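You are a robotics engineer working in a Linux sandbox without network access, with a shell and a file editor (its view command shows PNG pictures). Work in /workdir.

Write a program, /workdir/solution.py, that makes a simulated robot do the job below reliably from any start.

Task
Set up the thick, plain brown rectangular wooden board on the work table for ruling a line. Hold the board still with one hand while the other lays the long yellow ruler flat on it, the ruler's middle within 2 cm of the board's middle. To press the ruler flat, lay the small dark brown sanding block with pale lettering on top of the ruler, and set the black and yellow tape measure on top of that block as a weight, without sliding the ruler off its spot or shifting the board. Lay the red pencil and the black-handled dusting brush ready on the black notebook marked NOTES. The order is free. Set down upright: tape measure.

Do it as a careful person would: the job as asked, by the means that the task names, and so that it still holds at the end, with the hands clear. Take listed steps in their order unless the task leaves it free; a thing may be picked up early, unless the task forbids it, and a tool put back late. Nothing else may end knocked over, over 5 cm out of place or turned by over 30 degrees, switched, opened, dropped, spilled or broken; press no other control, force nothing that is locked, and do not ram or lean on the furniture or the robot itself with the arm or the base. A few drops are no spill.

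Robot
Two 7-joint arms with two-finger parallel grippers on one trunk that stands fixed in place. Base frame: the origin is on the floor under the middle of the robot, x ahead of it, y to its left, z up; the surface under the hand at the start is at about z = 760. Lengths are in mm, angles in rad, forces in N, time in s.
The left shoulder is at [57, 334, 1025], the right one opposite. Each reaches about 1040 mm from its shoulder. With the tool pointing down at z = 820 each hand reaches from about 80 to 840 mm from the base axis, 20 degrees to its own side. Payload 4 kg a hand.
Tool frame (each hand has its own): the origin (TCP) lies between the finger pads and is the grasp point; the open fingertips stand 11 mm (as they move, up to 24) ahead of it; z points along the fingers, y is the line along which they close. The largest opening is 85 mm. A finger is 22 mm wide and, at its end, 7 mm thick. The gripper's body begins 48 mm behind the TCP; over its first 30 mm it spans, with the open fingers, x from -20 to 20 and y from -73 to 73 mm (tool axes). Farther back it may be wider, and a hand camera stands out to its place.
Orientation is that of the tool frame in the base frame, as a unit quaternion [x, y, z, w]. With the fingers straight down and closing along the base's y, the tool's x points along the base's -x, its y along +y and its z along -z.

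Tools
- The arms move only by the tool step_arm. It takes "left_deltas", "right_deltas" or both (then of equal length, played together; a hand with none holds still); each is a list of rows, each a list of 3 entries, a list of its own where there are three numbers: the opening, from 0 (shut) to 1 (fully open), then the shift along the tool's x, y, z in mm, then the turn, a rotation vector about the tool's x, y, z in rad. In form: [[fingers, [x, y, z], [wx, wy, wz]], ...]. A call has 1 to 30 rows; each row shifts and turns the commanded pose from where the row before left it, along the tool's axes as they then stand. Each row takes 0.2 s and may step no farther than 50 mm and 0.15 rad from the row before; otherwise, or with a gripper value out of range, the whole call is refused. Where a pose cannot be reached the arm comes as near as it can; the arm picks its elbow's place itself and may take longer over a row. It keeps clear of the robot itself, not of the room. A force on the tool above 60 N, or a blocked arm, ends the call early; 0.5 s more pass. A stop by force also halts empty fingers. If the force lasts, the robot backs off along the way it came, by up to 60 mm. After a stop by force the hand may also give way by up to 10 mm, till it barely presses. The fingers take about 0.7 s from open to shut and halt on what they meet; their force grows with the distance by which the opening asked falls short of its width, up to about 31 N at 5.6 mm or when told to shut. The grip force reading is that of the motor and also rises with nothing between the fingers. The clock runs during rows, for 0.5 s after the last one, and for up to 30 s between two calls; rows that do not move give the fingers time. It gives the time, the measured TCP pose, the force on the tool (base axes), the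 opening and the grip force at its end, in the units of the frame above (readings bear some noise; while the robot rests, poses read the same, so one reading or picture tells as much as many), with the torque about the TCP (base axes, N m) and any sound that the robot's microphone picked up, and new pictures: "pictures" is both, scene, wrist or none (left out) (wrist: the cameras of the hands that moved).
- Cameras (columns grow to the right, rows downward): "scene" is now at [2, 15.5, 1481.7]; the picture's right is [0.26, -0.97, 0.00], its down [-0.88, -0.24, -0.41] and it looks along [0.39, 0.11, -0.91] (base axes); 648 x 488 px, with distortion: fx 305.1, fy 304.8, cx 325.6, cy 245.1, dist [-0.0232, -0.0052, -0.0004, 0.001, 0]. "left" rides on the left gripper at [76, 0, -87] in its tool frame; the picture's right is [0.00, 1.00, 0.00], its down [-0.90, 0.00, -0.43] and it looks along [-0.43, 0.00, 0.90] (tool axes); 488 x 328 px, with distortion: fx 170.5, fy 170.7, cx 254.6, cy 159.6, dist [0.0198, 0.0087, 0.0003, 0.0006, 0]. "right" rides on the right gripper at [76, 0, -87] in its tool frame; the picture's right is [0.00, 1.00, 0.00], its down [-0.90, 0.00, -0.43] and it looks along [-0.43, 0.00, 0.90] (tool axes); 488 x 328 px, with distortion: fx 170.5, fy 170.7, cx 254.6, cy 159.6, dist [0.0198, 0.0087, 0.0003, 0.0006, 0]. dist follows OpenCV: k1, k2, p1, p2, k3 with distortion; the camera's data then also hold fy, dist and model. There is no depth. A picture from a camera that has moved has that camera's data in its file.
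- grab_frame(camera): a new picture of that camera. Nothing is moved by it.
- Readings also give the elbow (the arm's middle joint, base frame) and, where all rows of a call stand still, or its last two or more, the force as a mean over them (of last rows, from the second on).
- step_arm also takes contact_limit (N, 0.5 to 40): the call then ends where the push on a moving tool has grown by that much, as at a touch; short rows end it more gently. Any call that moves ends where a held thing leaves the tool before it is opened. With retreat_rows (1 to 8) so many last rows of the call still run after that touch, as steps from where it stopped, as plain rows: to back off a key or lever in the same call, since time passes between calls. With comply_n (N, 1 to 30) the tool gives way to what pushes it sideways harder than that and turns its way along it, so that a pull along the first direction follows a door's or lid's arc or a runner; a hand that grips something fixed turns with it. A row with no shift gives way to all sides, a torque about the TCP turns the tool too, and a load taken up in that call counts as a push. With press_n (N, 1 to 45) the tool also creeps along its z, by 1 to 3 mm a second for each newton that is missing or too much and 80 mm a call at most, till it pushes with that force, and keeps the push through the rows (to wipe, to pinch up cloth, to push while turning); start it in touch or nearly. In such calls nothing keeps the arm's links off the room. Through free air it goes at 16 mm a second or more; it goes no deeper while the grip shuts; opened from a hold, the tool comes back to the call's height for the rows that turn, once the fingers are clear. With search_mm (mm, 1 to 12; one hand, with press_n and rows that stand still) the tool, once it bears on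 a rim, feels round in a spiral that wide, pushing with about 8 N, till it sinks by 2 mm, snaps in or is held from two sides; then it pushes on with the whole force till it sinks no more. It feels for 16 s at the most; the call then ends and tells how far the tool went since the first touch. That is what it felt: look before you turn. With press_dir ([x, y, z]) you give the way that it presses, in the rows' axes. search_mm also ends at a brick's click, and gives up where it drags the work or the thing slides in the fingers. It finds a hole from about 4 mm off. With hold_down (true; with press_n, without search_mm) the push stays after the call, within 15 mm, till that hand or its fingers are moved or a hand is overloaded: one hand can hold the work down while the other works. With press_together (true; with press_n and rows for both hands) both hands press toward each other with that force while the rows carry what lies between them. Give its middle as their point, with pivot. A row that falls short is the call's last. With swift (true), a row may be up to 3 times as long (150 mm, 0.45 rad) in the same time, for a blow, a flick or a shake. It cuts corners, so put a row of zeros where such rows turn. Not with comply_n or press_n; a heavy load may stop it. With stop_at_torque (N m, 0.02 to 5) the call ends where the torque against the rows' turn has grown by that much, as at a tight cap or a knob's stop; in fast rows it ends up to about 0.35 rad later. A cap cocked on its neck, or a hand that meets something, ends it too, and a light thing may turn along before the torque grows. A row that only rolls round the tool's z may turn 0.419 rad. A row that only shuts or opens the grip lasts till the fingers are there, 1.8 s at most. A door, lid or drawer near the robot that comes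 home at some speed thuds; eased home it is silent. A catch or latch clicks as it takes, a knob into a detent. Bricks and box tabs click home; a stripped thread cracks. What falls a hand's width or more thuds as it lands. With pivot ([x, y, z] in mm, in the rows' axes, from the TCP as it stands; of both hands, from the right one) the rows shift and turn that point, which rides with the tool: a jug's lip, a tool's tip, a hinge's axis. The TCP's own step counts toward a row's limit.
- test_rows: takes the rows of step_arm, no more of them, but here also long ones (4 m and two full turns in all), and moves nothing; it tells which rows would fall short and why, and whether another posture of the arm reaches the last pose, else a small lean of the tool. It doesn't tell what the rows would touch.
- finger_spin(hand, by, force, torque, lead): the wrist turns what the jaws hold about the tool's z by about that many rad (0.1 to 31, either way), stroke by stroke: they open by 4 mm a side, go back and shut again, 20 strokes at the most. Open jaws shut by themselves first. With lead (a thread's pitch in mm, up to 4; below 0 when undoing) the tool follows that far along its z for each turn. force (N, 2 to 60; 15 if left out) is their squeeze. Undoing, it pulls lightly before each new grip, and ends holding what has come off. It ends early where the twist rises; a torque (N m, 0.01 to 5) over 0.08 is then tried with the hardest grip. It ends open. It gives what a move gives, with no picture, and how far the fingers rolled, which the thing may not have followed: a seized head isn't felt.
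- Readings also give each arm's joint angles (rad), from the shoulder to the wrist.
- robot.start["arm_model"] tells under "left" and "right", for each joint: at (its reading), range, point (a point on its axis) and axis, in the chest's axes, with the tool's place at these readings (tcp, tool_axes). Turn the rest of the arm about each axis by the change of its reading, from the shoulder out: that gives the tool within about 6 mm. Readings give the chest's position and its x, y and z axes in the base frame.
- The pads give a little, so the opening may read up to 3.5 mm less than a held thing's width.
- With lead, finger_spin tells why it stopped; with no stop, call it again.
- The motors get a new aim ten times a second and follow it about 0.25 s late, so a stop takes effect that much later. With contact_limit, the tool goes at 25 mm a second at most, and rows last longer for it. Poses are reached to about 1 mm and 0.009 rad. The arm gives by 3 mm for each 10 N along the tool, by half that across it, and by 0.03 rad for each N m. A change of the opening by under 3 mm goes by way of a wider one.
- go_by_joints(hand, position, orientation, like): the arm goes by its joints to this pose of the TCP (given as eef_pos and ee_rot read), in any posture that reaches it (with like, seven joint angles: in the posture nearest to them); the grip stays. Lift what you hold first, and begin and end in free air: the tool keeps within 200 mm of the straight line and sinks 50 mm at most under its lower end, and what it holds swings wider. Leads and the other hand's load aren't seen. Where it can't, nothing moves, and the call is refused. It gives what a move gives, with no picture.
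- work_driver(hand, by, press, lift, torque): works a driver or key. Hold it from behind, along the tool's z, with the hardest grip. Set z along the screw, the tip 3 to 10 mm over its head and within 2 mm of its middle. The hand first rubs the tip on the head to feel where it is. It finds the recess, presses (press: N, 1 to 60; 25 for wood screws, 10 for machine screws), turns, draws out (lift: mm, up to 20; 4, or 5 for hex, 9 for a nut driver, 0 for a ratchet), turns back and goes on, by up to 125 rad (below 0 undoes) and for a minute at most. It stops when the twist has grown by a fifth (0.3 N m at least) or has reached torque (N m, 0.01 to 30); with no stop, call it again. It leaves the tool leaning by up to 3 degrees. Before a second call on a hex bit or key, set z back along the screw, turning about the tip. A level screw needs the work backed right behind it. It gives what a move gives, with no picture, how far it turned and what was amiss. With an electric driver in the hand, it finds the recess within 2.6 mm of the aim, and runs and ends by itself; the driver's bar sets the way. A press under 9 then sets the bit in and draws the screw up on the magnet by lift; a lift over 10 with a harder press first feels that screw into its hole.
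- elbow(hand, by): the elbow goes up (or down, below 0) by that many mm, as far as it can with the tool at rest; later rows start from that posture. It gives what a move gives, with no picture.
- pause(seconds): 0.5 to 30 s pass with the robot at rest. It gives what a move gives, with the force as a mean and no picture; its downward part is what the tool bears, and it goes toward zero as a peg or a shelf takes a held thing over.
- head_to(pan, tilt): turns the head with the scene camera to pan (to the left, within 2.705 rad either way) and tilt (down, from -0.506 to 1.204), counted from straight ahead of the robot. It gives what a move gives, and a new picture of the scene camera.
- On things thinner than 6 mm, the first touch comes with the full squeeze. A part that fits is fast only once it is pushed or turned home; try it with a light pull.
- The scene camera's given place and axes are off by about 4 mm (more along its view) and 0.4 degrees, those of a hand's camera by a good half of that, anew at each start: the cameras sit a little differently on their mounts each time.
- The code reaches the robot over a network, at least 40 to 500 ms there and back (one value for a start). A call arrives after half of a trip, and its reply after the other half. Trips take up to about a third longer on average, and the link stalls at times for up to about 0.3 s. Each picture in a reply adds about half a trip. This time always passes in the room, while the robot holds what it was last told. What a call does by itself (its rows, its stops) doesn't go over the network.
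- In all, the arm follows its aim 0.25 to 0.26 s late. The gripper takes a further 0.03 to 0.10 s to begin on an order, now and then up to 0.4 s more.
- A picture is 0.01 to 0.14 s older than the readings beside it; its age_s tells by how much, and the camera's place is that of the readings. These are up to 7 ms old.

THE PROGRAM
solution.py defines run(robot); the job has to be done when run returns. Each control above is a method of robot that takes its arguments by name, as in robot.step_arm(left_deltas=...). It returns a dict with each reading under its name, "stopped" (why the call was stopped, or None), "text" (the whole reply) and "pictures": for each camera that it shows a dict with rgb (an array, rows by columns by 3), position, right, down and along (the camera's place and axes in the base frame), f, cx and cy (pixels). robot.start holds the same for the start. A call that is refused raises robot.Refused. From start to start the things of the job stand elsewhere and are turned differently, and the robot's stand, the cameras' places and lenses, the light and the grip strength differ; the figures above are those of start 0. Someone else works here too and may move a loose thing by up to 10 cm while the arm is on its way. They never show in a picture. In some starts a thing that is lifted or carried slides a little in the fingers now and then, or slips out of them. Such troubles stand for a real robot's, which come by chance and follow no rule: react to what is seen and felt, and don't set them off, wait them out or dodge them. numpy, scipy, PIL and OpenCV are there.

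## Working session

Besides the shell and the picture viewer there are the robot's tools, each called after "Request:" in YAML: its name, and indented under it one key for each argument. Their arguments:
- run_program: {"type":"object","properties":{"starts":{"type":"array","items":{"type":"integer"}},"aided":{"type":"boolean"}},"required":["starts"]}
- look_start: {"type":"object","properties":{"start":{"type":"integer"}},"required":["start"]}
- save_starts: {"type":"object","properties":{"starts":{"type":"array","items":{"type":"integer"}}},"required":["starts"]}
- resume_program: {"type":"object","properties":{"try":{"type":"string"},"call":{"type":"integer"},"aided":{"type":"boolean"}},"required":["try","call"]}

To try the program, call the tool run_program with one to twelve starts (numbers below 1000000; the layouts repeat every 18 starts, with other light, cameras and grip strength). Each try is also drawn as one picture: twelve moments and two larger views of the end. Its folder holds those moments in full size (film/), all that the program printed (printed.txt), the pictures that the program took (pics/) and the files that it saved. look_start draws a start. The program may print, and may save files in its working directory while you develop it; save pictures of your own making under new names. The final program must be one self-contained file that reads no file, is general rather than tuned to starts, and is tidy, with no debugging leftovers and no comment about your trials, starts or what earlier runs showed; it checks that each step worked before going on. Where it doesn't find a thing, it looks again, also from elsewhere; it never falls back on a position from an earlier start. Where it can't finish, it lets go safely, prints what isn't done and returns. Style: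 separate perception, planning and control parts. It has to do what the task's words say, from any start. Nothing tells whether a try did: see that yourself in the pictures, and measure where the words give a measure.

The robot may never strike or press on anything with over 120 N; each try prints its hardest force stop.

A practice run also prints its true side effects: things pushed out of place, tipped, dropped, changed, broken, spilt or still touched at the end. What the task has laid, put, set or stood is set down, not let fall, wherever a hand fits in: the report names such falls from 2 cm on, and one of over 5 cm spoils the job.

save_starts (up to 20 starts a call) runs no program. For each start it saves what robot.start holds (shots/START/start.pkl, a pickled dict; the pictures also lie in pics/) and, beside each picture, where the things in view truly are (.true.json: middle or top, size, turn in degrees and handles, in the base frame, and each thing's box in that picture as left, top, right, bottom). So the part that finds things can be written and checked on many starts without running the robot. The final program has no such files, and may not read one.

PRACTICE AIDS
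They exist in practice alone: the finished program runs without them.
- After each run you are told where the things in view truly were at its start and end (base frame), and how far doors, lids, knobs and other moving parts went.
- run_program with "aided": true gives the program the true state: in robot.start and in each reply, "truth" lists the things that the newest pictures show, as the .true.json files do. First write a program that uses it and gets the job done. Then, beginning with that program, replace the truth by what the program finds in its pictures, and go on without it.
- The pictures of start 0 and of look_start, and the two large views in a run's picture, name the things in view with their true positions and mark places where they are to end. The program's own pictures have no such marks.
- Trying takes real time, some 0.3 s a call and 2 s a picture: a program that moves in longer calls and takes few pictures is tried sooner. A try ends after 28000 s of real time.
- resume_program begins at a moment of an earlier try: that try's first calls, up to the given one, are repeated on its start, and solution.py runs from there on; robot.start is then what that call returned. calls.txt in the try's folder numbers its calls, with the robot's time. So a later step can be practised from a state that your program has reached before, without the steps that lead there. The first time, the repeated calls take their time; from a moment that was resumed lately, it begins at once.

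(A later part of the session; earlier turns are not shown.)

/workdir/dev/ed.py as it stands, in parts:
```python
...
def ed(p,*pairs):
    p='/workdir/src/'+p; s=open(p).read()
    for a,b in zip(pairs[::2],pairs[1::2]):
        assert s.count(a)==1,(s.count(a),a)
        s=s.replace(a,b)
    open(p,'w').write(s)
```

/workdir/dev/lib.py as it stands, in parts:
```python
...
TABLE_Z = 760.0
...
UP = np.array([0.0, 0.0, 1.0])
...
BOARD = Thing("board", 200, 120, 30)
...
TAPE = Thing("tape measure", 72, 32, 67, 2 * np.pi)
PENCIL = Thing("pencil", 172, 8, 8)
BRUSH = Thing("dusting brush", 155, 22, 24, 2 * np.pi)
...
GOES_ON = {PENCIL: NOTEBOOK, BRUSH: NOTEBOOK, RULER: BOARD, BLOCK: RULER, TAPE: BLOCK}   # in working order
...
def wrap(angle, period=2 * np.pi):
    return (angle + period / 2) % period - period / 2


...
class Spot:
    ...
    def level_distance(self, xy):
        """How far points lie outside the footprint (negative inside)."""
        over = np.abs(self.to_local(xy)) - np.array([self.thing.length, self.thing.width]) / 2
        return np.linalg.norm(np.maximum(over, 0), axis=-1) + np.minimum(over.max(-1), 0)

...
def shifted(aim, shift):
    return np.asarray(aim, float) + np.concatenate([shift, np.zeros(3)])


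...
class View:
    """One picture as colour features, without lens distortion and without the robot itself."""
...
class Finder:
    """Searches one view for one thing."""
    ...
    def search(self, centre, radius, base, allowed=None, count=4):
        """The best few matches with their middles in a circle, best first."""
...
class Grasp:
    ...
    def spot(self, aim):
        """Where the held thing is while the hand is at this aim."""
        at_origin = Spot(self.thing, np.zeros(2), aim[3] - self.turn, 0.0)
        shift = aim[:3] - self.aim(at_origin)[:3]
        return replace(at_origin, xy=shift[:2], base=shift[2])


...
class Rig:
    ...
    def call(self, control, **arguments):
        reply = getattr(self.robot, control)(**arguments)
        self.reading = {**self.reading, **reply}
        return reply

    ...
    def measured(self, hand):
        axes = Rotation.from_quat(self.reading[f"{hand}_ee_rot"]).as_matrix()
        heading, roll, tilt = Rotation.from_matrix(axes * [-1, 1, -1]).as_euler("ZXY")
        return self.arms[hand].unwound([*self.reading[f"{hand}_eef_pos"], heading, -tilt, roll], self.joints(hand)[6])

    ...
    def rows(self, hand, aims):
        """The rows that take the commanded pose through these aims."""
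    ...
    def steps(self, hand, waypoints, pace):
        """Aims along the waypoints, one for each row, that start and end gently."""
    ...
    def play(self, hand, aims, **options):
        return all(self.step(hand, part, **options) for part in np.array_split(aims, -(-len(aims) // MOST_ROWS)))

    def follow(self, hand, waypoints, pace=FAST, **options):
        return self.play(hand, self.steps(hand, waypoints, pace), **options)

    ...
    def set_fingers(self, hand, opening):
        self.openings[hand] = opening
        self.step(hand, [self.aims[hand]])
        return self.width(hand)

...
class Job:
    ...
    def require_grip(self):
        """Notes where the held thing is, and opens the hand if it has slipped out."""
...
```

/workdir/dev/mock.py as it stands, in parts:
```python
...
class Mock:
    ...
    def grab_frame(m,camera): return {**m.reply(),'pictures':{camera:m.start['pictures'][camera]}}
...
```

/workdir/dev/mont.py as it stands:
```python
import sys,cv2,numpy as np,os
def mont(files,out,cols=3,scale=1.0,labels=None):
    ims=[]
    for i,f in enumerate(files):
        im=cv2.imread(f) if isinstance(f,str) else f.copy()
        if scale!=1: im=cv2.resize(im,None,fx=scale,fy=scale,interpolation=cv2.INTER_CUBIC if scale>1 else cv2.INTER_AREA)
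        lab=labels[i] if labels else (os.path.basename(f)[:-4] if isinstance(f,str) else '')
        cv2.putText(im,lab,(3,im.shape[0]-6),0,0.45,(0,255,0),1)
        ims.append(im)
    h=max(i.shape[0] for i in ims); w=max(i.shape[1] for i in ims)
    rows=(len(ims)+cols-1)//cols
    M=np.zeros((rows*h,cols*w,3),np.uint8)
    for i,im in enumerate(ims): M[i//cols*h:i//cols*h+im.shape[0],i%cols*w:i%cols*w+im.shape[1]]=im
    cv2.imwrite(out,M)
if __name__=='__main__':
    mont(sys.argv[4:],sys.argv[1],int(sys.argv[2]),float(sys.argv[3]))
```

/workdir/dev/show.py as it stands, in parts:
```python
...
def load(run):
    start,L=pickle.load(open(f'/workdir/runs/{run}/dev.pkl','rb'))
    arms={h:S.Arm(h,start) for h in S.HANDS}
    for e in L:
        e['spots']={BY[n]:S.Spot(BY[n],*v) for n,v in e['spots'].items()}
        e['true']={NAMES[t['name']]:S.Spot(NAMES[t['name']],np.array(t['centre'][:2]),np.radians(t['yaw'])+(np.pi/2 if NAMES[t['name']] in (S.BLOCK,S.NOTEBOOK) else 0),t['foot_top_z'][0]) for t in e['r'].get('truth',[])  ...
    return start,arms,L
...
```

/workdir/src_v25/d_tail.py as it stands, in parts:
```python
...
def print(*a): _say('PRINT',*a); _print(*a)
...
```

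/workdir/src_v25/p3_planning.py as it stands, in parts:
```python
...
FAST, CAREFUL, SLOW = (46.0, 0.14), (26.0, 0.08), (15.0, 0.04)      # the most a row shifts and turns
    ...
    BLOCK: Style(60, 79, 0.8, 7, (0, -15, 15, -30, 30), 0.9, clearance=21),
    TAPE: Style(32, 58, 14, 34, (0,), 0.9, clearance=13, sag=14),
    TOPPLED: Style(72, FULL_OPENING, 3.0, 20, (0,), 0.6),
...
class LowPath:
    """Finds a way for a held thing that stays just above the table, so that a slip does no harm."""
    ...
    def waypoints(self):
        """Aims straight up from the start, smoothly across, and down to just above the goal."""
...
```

View /workdir/runs/036_start1012/film.png

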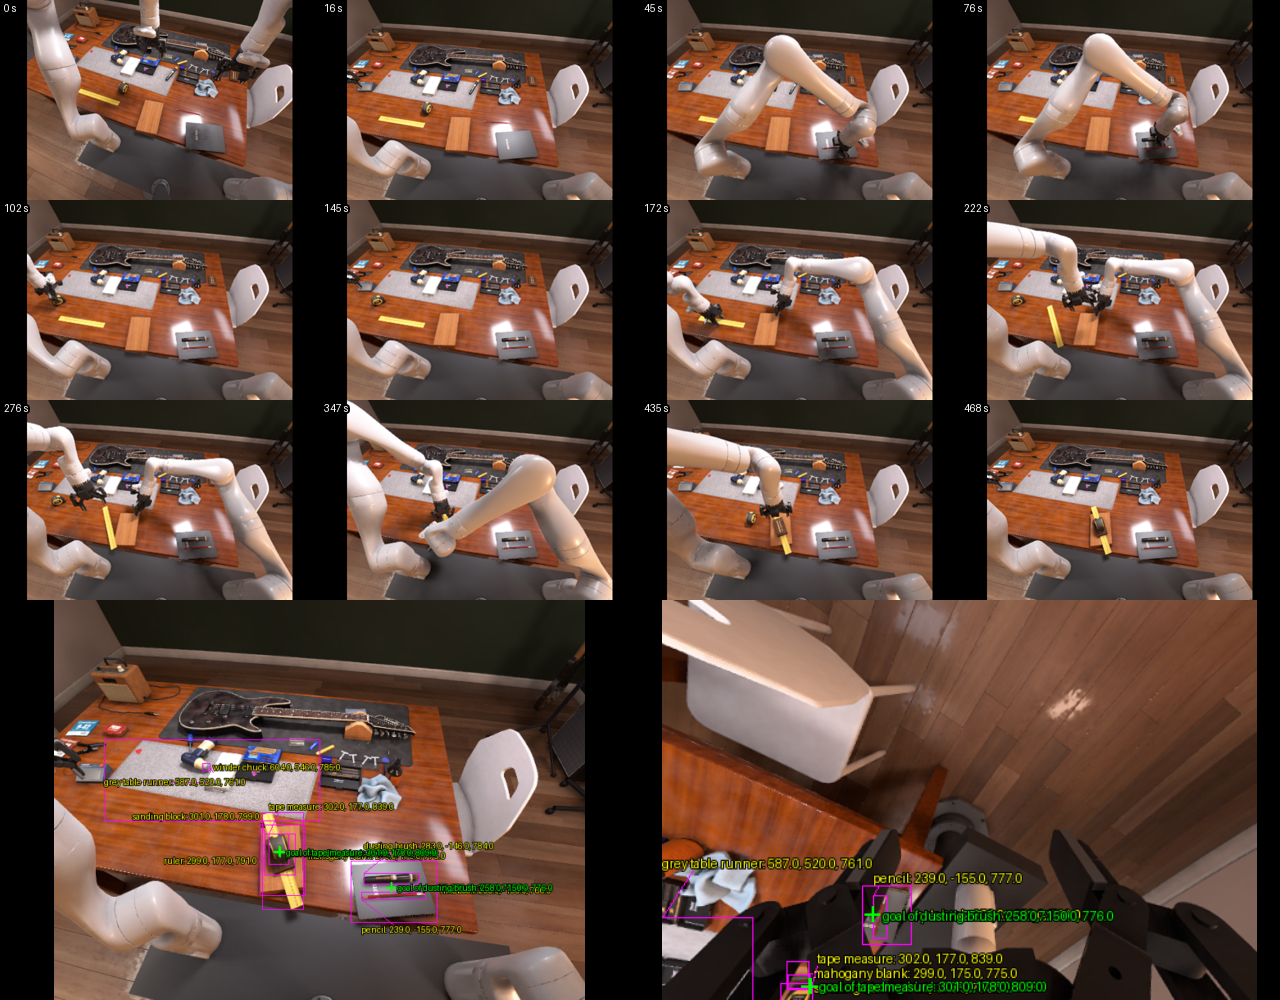

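```bash
cd /workdir && cat > dev/track.py <<'EOF'
"""track.py run thing x y yaw: where each of a run's pictures shows a thing."""
import sys,glob,json,os; sys.path[:0]=['/workdir/dev']
import lib as S, numpy as np, cv2
run,name=sys.argv[1:3]; thing={t.name:t for t in S.LOOKS}[name]; xy=np.array(sys.argv[3:5],float)
for f in sorted(glob.glob(f'/workdir/runs/{run}/pics/*.png')):
    p=json.load(open(f[:-4]+'.json')); p['rgb']=cv2.imread(f)[...,::-1].copy()
    p.setdefault('f',p.get('fx'))
    v=S.View(p,np.array([[0,0,5000.,1]]))
    s=S.Finder(v,thing).search(xy,110,760.,count=2)[0]
    if s.seen>0.6 and s.fit>0.7: print(os.path.basename(f)[:-4],s.spot.xy.round(),round(np.degrees(S.wrap(s.spot.yaw,np.pi))),f'seen {s.seen:.2f} fit {s.fit:.2f}')
EOF
python3 dev/track.py 036_start1012 board 284 177 2>&1 | head -30 | cut -c1-150
```

```text
000_scene [274. 178.] 7 seen 1.00 fit 0.95
007_scene [273. 178.] 7 seen 1.00 fit 0.93
008_scene [274. 178.] 7 seen 1.00 fit 0.94
048_left [287. 162.] 24 seen 1.00 fit 0.78
052_left [273. 179.] 8 seen 1.00 fit 0.92
055_left [274. 180.] 7 seen 0.76 fit 0.80
074_right [270. 179.] 7 seen 1.00 fit 0.89
082_right [287. 254.] 8 seen 1.00 fit 0.96
088_right [286. 251.] 7 seen 1.00 fit 0.97
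096_left [288. 254.] 8 seen 1.00 fit 0.93
098_left [285. 258.] 8 seen 1.00 fit 0.90
116_right [286. 251.] 7 seen 1.00 fit 0.86
122_right [287. 252.] 7 seen 1.00 fit 0.97
129_left [288. 253.] 8 seen 1.00 fit 0.93
131_left [287. 257.] 7 seen 1.00 fit 0.79
147_right [286. 250.] 8 seen 1.00 fit 0.90
153_right [286. 252.] 7 seen 1.00 fit 0.91
159_left [288. 254.] 8 seen 1.00 fit 0.89
162_left [288. 251.] 14 seen 1.00 fit 0.86
177_left [287. 254.] 8 seen 1.00 fit 0.79
185_right [286. 252.] 7 seen 1.00 fit 0.85
192_left [291. 254.] 7 seen 1.00 fit 0.80
194_left [291. 255.] 7 seen 1.00 fit 0.80
196_left [291. 253.] 8 seen 0.97 fit 0.77
208_left [291. 254.] 8 seen 1.00 fit 0.80
230_right [286. 251.] 8 seen 1.00 fit 0.83
250_left [304. 174.] 18 seen 1.00 fit 0.82
254_left [302. 175.] 16 seen 1.00 fit 0.86
257_left [304. 175.] 16 seen 1.00 fit 0.78
259_left [334. 186.] 14 seen 0.83 fit 0.76
```

```bash
cd /workdir && P=runs/036_start1012/pics; python3 dev/mont.py view/a.png 3 0.95 $P/223_right.png $P/230_right.png $P/234_left.png $P/236_left.png $P/242_left.png $P/250_left.png; for p in 223_right 230_right 234_left 236_left 242_left 250_left; do python3 -c "
import json;p=json.load(open('$P/$p.json'));print('$p',[round(x) for x in p['position']],[round(x,2) for x in p['along']])"; done; sed -n 178,235p runs/036_start1012/calls.txt | awk '{printf "%s:%s:%s ", $1,$2,substr($4,1,4)}'
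```

```text
223_right [352, 282, 923] [-0.32, -0.14, -0.94]
230_right [341, 274, 1055] [-0.33, -0.14, -0.93]
234_left [471, 716, 1028] [-0.38, 0.33, -0.86]
236_left [460, 723, 960] [-0.36, 0.35, -0.86]
242_left [362, 284, 951] [-0.46, -0.2, -0.86]
250_left [417, 372, 1021] [-0.43, 0.01, -0.9]
178:362.9:test 179:367.7:step 180:367.8:grab 181:369.6:step 182:369.6:grab 183:372.8:step 184:375.4:step 185:376.2:step 186:377.9:step 187:382.6:step 188:386.8:step 189:386.9:grab 190:388.4:step 191:391.2:step 192:392.2:step 193:393.6:step 194:394.8:step 195:394.8:grab 196:401.7:step 197:401.8:test 198:405.1:step 199:405.2:grab 200:407.7:step 201:407.8:grab 202:412.4:step 203:413.6:step 204:418.1:step 205:422.1:step 206:422.2:grab 207:425.4:step 208:426.5:step 209:427.5:step 210:428.9:step 211:430.3:step 212:430.4:test 213:431.7:step 214:431.7:grab 215:433.5:test 216:435.4:step 217:435.4:grab 218:436.4:test 219:439.0:step 220:439.1:grab 221:442.1:step 222:442.2:grab 223:447.1:step 224:448.3:step 225:452.4:step 226:452.5:grab 227:454.4:step 228:456.3:step 229:457.3:step 230:458.7:step 231:459.9:step 232:460.0:grab 233:466.4:step 234:467.4:head 235:467.6:grab 
```

View /workdir/view/a.png

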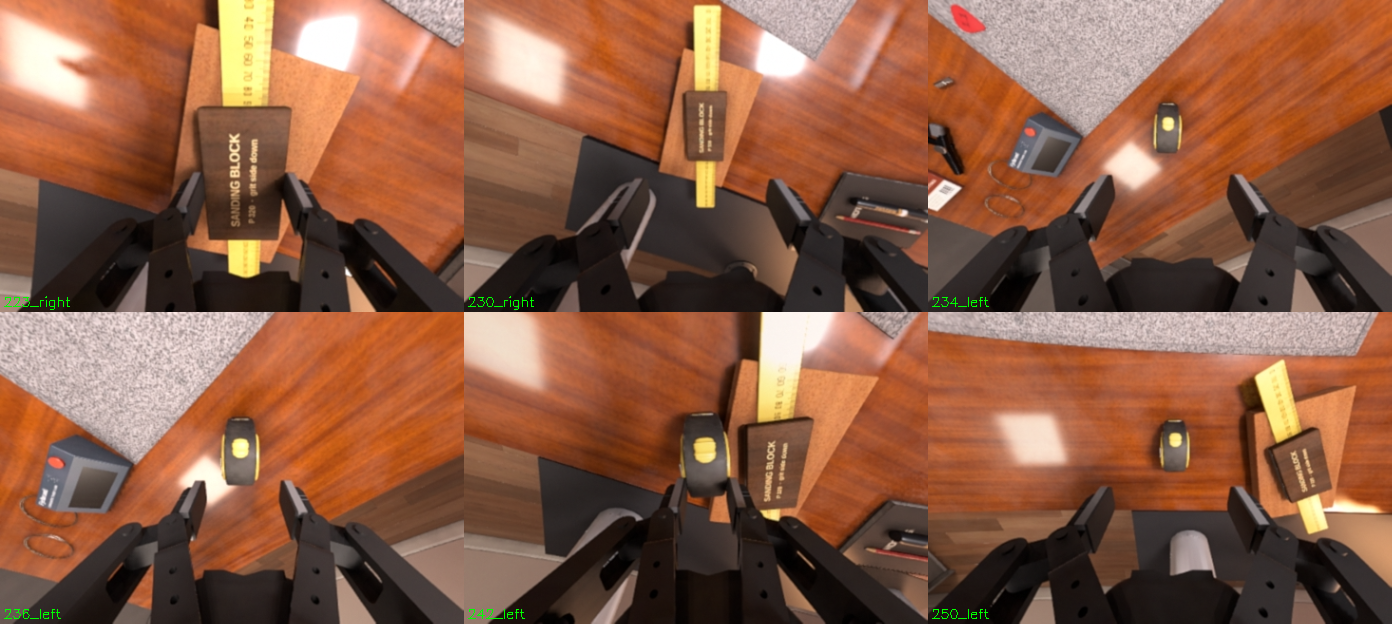

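```bash
cd /workdir && P=runs/036_start1012/pics; python3 dev/mont.py view/a.png 2 1.45 $P/242_left.png $P/263_left.png; for p in 242_left 263_left; do python3 -c "
import json;p=json.load(open('$P/$p.json'));print('$p',[round(x) for x in p['position']],[round(x,2) for x in p['along']])"; done; grep -l "board has moved" runs/*/printed.txt | tr '\n' ' '
```

```text
242_left [362, 284, 951] [-0.46, -0.2, -0.86]
263_left [368, 215, 957] [-0.37, -0.22, -0.9]
runs/012_start0/printed.txt runs/017_start3/printed.txt runs/021_start114/printed.txt runs/026_start207/printed.txt runs/032_start213/printed.txt runs/033_start1005/printed.txt runs/033_start1006/printed.txt runs/036_start1012/printed.txt 
```

View /workdir/view/a.png

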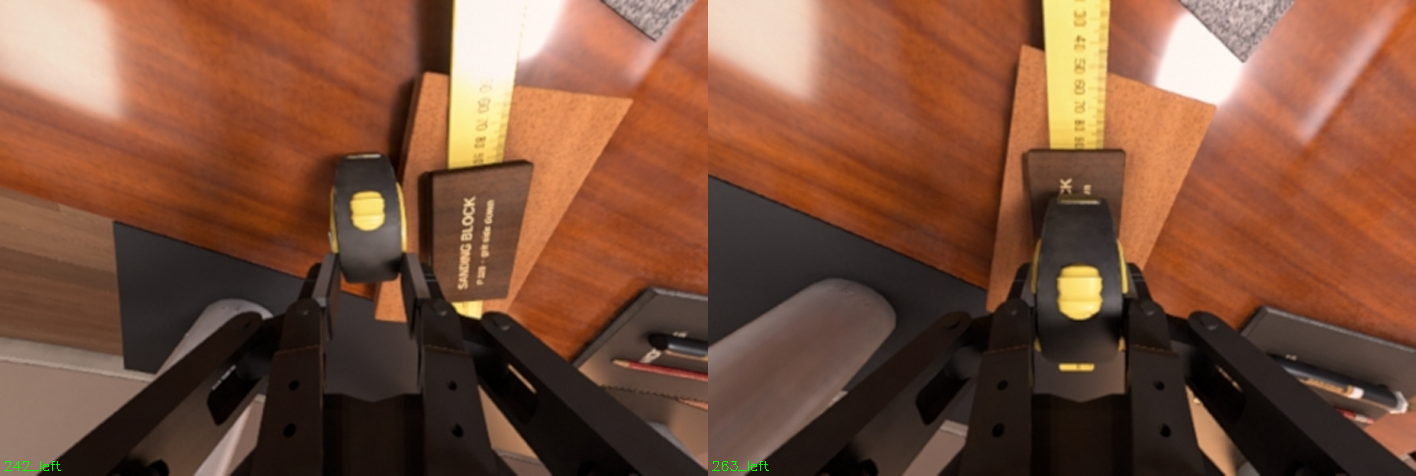

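```bash
cd /workdir && grep -n "TAPE_HUB" src/*.py | head -5; grep -n "def tape_parts" -A26 src/p2_perception.py; cat > /tmp/tp.py <<'EOF'
import sys,json; sys.path[:0]=['/workdir/dev']
import lib as S, numpy as np, cv2
for n,xy in (('242_left',[295,255]),('263_left',[302,177])):
    f=f'/workdir/runs/036_start1012/pics/{n}.png'
    p=json.load(open(f[:-4]+'.json')); p['rgb']=cv2.imread(f)[...,::-1].copy(); p.setdefault('f',p.get('fx'))
    v=S.View(p,np.array([[0,0,5000.,1]]))
    for base in np.arange(775,845,8.):
        s=S.Finder(v,S.TAPE).search(np.array(xy,float),50,base,count=2)[0]
        print(n,base,s.spot.xy.round(),round(np.degrees(s.spot.yaw)),f'{s.score:.2f}')
EOF
python3 /tmp/tp.py
```

```text
src/p2_perception.py:8:TAPE_HUB = np.array([-2.0, 0.0, 34.0])  # the middle of its discs, in the tape measure's frame
src/p2_perception.py:204:        return (TAPE_HUB + radius * radial + across * outward)[:, None], radial, outward
src/p3_planning.py:68:        aims[:, 2] += TAPE_HUB[2] - TOPPLED.height / 2
198:def tape_parts(slack):
199-    """A round black case with a yellow button on its top and a yellow disc on each side."""
200-    def around_hub(degrees, radius, across):
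201-        angles, sides = np.array(list(product(np.radians(degrees), (-1, 1)))).T
202-        radial = np.column_stack([np.cos(angles), 0 * angles, np.sin(angles)])
203-        outward = np.outer(sides, [0, 1, 0])
204-        return (TAPE_HUB + radius * radial + across * outward)[:, None], radial, outward
205-
206-    band, radial, _ = around_hub([-30, 0, 25, 100, 125, 150, 180, 210], 31, 7)
207-    discs, _, outward = around_hub([45, 135, 225, 315], 22, 16)
208-    rims, up, aside = around_hub([35, 60, 120, 145], 24, 15.5)
209-    top, out = [-18, -2, 12], 17 + slack
210-    sides = [Part(edge(black), stations(top, [0], 60, (0, 8 * sign, 0), (0, out * sign, 0), (0, out * sign, -52)), 0.7)
211-             for sign in (-1, 1)]
212-    ends = [Part(edge(black), stations([-2], [-8, 8], 44, (25 * sign, 0, 0), ((35 + slack) * sign, 0, 0),
213-                                       ((39 + slack) * sign, 0, -42)), 0.4) for sign in (-1, 1)]
214-    core = Part(patch(lambda f: np.maximum(black(f), yellow(f))), stations([-9, 0, 9], [-9, 0, 9], 34), 0.3)
215-    return [core, Part(patch(yellow), stations([19, 26], [-3, 3], 60), 1.5), Part(patch(black), band, 1.5, radial),
216-            Part(patch(yellow), discs, 1.5, outward), Part(patch(yellow), rims, 0.5, aside + 0.35 * up), *sides, *ends]
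217-
218-
219-def toppled_parts(slack):
220-    """The tape measure on its side: a yellow disc with a label or clip, in a dark rim with a square foot."""
221-    def ring(degrees, *radii):
222-        points = direction(np.radians(degrees))[:, None] * np.array(radii)[:, None]
223-        return np.dstack([points, np.full(points.shape[:2], z)])
224-
242_left 775.0 [294. 263.] 14 0.91
242_left 783.0 [297. 262.] 13 0.90
242_left 791.0 [300. 263.] 9 0.91
242_left 799.0 [304. 263.] 13 0.89
242_left 807.0 [305. 265.] 8 0.84
242_left 815.0 [306. 266.] 7 0.84
242_left 823.0 [310. 268.] 14 0.83
242_left 831.0 [313. 269.] 14 0.82
242_left 839.0 [315. 270.] 16 0.80
263_left 775.0 [286. 145.] 56 0.80
263_left 783.0 [290. 148.] 56 0.81
263_left 791.0 [294. 152.] 56 0.81
263_left 799.0 [298. 156.] 56 0.82
263_left 807.0 [287. 181.] 9 0.86
263_left 815.0 [305. 165.] 54 0.85
263_left 823.0 [299. 184.] 9 0.83
263_left 831.0 [311. 172.] 56 0.84
263_left 839.0 [313. 172.] 57 0.86
```

```bash
cd /workdir && cat > solution.py <<'EOF'
def run(robot):
    reply = robot.grab_frame(camera="left")
    print(reply["clock"], reply["left_eef_pos"], reply["left_width"], robot.start.get("left_contact_force"))
    for t in reply.get("truth", []):
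        if t["name"] in ("tape measure", "mahogany blank", "sanding block", "ruler"):
            print(t["name"], t["centre"], t["yaw"], t["tilt"], t["foot_top_z"])
EOF
```

```text
(no output)
```

Request:
resume_program:
  try: "036_start1012"
  call: 205
  aided: true

```text
start 1012: the program crashed; ended at 422 s after 1 calls; force stops 0; side effects: tape measure is still touched; picture: runs/037_start1012/film.png
truly, at the start (base frame, mm): ruler middle [289.0, 564.0, 761.0], turned -90.0 degrees; mahogany blank middle [269.0, 179.0, 775.0], turned 7.0 degrees; sanding block middle [785.0, -280.0, 766.0], turned -86.0 degrees; tape measure middle [395.0, 425.0, 793.0], turned -5.0 degrees; pencil middle [381.0, -37.0, 764.0], turned 94.0 degrees; notebook middle [258.0, -150.0, 766.0], turned 13.0 degrees; dusting brush middle [647.0, 157.0, 771.0], turned -15.0 degrees; oil spray button middle [660.0, -150.0, 877.0], slid to -0.0 (shut 0.0, open 5.0); long hex key middle [635.0, 333.0, 766.0], turned -67.0 degrees; microfibre cloth middle [591.0, -94.0, 778.0], its own corners [[521.0, -35.0, 793.0], [537.0, -167.0, 763.0], [678.0, -109.0, 777.0], [642.0, -43.0, 786.0]], 43% lying open; wrench case lid middle [620.0, 357.0, 765.0], turned to 180.0 degrees (shut 0.0, open 180.0); long hex bit middle [675.0, 330.0, 783.0], turned -90.0 degrees; guitar pick middle [619.0, 363.0, 764.0], turned -85.0 degrees; long hex bit middle [683.0, 330.0, 783.0], turned -90.0 degrees; long hex bit middle [691.0, 330.0, 783.0], turned -90.0 degrees; fretboard oil bottle middle [660.0, -150.0, 813.0], turned 175.0 degrees
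truly, at the end (base frame, mm): ruler middle [299.0, 177.0, 791.0], turned -149.0 degrees; mahogany blank middle [299.0, 175.0, 775.0], turned 16.0 degrees; sanding block middle [301.0, 178.0, 799.0], turned -60.0 degrees; tape measure middle [294.0, 258.0, 819.0], turned 26.0 degrees; pencil middle [239.0, -155.0, 777.0], turned 102.0 degrees; notebook middle [258.0, -150.0, 766.0], turned 13.0 degrees; dusting brush middle [283.0, -146.0, 784.0], turned -78.0 degrees; wrench case lid middle [620.0, 357.0, 765.0], turned to 180.0 degrees (shut 0.0, open 180.0); long hex key middle [635.0, 333.0, 766.0], turned -67.0 degrees; guitar pick middle [619.0, 363.0, 764.0], turned -85.0 degrees; sanitiser lid middle [604.0, 474.0, 781.0], turned to -0.0 degrees (shut 0.0, open 100.0); file case lid middle [621.0, 38.0, 763.0], turned to 180.0 degrees (shut 0.0, open 180.0); grey table runner middle [587.0, 520.0, 761.0], turned -93.0 degrees; nut file middle [664.0, 33.0, 766.0], turned -89.0 degrees; wrench case middle [707.0, 357.0, 775.0], turned -90.0 degrees; truss rod wrench middle [711.0, 359.0, 784.0], turned -90.0 degrees
truly, parts that move: oil spray button slides from 0 (shut) to 5 (open) mm: -0 at the start, -0 to -0 on the way, -0 at the end; wrench case lid turns from 0 (shut) to 180 (open) degrees: 180 at the start, 180 to 180 on the way, 180 at the end; sanitiser lid turns from 0 (shut) to 100 (open) degrees: -0 at the start, -0 to -0 on the way, -0 at the end; winder chuck turns from 0 (shut) to 360 (open) degrees: -0 at the start, -0 to -0 on the way, -0 at the end; sanitiser start button slides from 0 (shut) to 1 (open) mm: -0 at the start, -0 to -0 on the way, -0 at the end; file case lid turns from 0 (shut) to 180 (open) degrees: 180 at the start, 180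 to 180 on the way, 180 at the end; winder trigger slides from 0 (shut) to 4 (open) mm: -0 at the start, -0 to -0 on the way, -0 at the end; sixth tuning peg turns from 0 (shut) to 360 (open) degrees: 0 at the start, 0 to 0 on the way, 0 at the end
Traceback (most recent call last):
  File "solution.py", line 3, in run
    print(reply["clock"], reply["left_eef_pos"], reply["left_width"], robot.start.get("left_contact_force"))
          ~~~~~^^^^^^^^^
KeyError: 'clock'
```

```bash
cd /workdir && cp final_v25.py solution.py && md5sum solution.py
```

```text
7a2849de1932ebf53b313a7e39b91edb  solution.py
```

```bash
cd /workdir && cat > /tmp/hang.py <<'EOF'
import glob,re
n=0; rows=[]
for f in sorted(glob.glob('/workdir/runs/*/log.txt')):
    L=open(f).read().split('\n'); cur=None
    for i,l in enumerate(L):
        if 'PLAN ' in l: cur=None
        if 'PLAN tape measure' in l and re.search(r' 80[56]\.0 hold',l): cur=dict(run=f.split('/')[-2],ev=[]); 
        if cur is not None:
            if ' path ' in l and 'path' not in cur: cur['path']=l.split('path')[1].strip(); rows.append(cur); cur['t']=float(l[1:7])
            if 'path' in cur:
                if 'inhand' in l: cur['ev'].append(l.split('inhand')[1].strip())
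                if 'STOP' in l: cur['ev'].append('STOP '+re.search(r'row \d+',l).group(0))
                if 'MISSED' in l: cur['ev'].append('left '+l.split('MISSED')[1][5:34])
                if 'PRINT Setback' in l: cur['ev'].append(l.split('Setback:')[1].strip()[:32]); cur=None
print(len(rows),'carries onto the block')
for r in rows:
    e=r['ev']; m=re.search(r'\] (-?[\d.]+) tilt',e[0]) if e else None
    if not m or abs(float(m.group(1)))>3 or len(e)>1: print(r['run'],r['path'],' | '.join(e)[:150])
EOF
python3 /tmp/hang.py; P=runs/036_start1016/pics; ls $P | grep png | tr '\n' ' '; head -12 dev/ev_held.py | cut -c1-160
```

```text
54 carries onto the block
019_start10 335 top 63 [-3.4 -0.1] -3.8 tilt 1
020_start15 270 top 63 [-2.8 -0.2] -15.7 tilt 1
021_start106 515 top 63 [-10.8   0.6] -20.0 tilt 1
021_start116 470 top 63 [-5.2 -0.2] 3.7 tilt 0
026_start205 415 top 73 [-20.    0.3] -27.5 tilt 0
026_start208 440 top 73 [-19.4   0.3] -28.4 tilt 0
032_start208 635 top 73 [ 2.5 -0.5] -3.9 tilt 1
032_start215 660 top 73 [ 0.5 -0.3] 3.3 tilt 0
032_start215 30 top 73 [1.  0.1] -26.8 tilt 1
034_start1001 490 top 73 [-3.3 -0.5] -12.2 tilt 0
035_start1006 605 top 73 [ 2.5 -0.5] -12.7 tilt 1
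000_left.png 000_right.png 000_scene.png 007_scene.png 008_scene.png 012_left.png 015_left.png 023_left.png 030_left.png 036_right.png 042_left.png 044_left.png 053_left.png 060_left.png 064_left.png 067_left.png 079_left.png 085_right.png 093_left.png 095_left.png 097_left.png 112_left.png 118_right.png 120_right.png 125_right.png 128_right.png 130_right.png 138_right.png 145_right.png 150_left.png 152_left.png 157_left.png 163_left.png 166_scene.png 167_scene.png import sys,pickle; sys.path[:0]=['/workdir/dev']
import lib as S, show, numpy as np
from dataclasses import replace
from scipy.spatial.transform import Rotation as R
np.set_printoptions(suppress=True,linewidth=220,precision=2)
D=pickle.load(open('/tmp/held.pkl','rb'))
for o in D:
    e=o['e']; h=e['held']; r=e['r']; hand=h['hand']
    ax=R.from_quat(r[hand+'_ee_rot']).as_matrix()
    hd,ro,ti=R.from_matrix(ax*[-1,1,-1]).as_euler('ZXY')
    aim=np.array([*r[hand+'_eef_pos'],hd,-ti,ro])
    g=S.Grasp(**{**h,'thing':S.TAPE}); s=g.spot(aim)
```

```bash
cd /workdir && python3 - <<'EOF'
import sys; sys.path[:0]=['dev']
from ed import ed
ed('p3_planning.py',"clearance=13, sag=14)","clearance=13, sag=25)")
EOF
cat > src/x_slip.py <<'EOF'

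# ---- practice only: imitates a low-hanging or lost tape measure at the board's edge ----
GOES_ON.pop(PENCIL); GOES_ON.pop(BRUSH)
_carry=Job.carry
def _test_carry(self,target):
    g,rig=self.grasp,self.rig
    if g.thing is not TAPE or target.base==TABLE_Z or _ST.get('tested'): return _carry(self,target)
    _ST['tested']=True; hand=g.hand; board=self.scene.spots[BOARD]
    rng=np.random.default_rng(int(abs(self.robot.start['left_eef_pos'][0]*100+self.robot.start['right_eef_pos'][1]*10)))
    way=LowPath(self.planner,g,rig.aims[hand],target).waypoints()
    if rng.random()<HANG_SHARE:
        h=rng.uniform(42,48); z=rig.aims[hand][2]
        rig.set_fingers(hand,50); rig.follow(hand,[shifted(rig.aims[hand],h*UP)],CAREFUL); w=rig.set_fingers(hand,0)
        print(f'TEST hang {h:.0f} width {w}')
        way=[np.array([*a[:2],max(a[2],z+h+3),*a[3:]]) for a in way]
        rig.follow(hand,way,CAREFUL); self.require_grip(); return
    aims=rig.steps(hand,way,CAREFUL); at=rng.uniform(-25,35)
    k=int(np.argmin([abs(board.level_distance(g.spot(a).xy)-at) for a in aims[:-1]]))
    cut=max(0,k-20)
    if cut: rig.play(hand,aims[:cut])
    part=aims[cut:k+2]; rows=rig.rows(hand,part)
    for r in rows[k+1-cut:]: r[0]=37/85
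    print(f'TEST drop at {board.level_distance(g.spot(aims[k]).xy):.0f} from the edge, height {g.spot(aims[k]).base-TABLE_Z:.0f}')
    rig.call('step_arm',**{f'{hand}_deltas':rows}); rig.aims[hand]=rig.measured(hand)
    rig.openings[hand]=37; rig.set_fingers(hand,0); self.require_grip()
    rig.follow(hand,aims[k+2:] or aims[-1:],CAREFUL); self.require_grip()
Job.carry=_test_carry
EOF
dev/build.sh; python3 dev/mock.py 0 0 3 12 2>&1 | tail -6 | cut -c1-200; (echo "HANG_SHARE=0.3"; cat src/x_slip.py) >> solution.py; python3 -c "import ast;ast.parse(open('solution.py').read())"; cat dev/sum.sh
```

```text
Done.
0 OK clock 151 cpu 4 least gap 57
Done.
3 OK clock 185 cpu 9 least gap 46
Done.
12 OK clock 175 cpu 9 least gap 38
#!/bin/sh
# short account of runs: plans, setbacks, odd sightings
cd /workdir
for d in runs/$1*; do echo "== $d"; grep -E "PLAN|PRINT|CANNOT|SHORT|POSTURE|SOUND|FIND|PUT_ASIDE|Error|  File" $d/log.txt | cut -c1-${2:-130}; done
```

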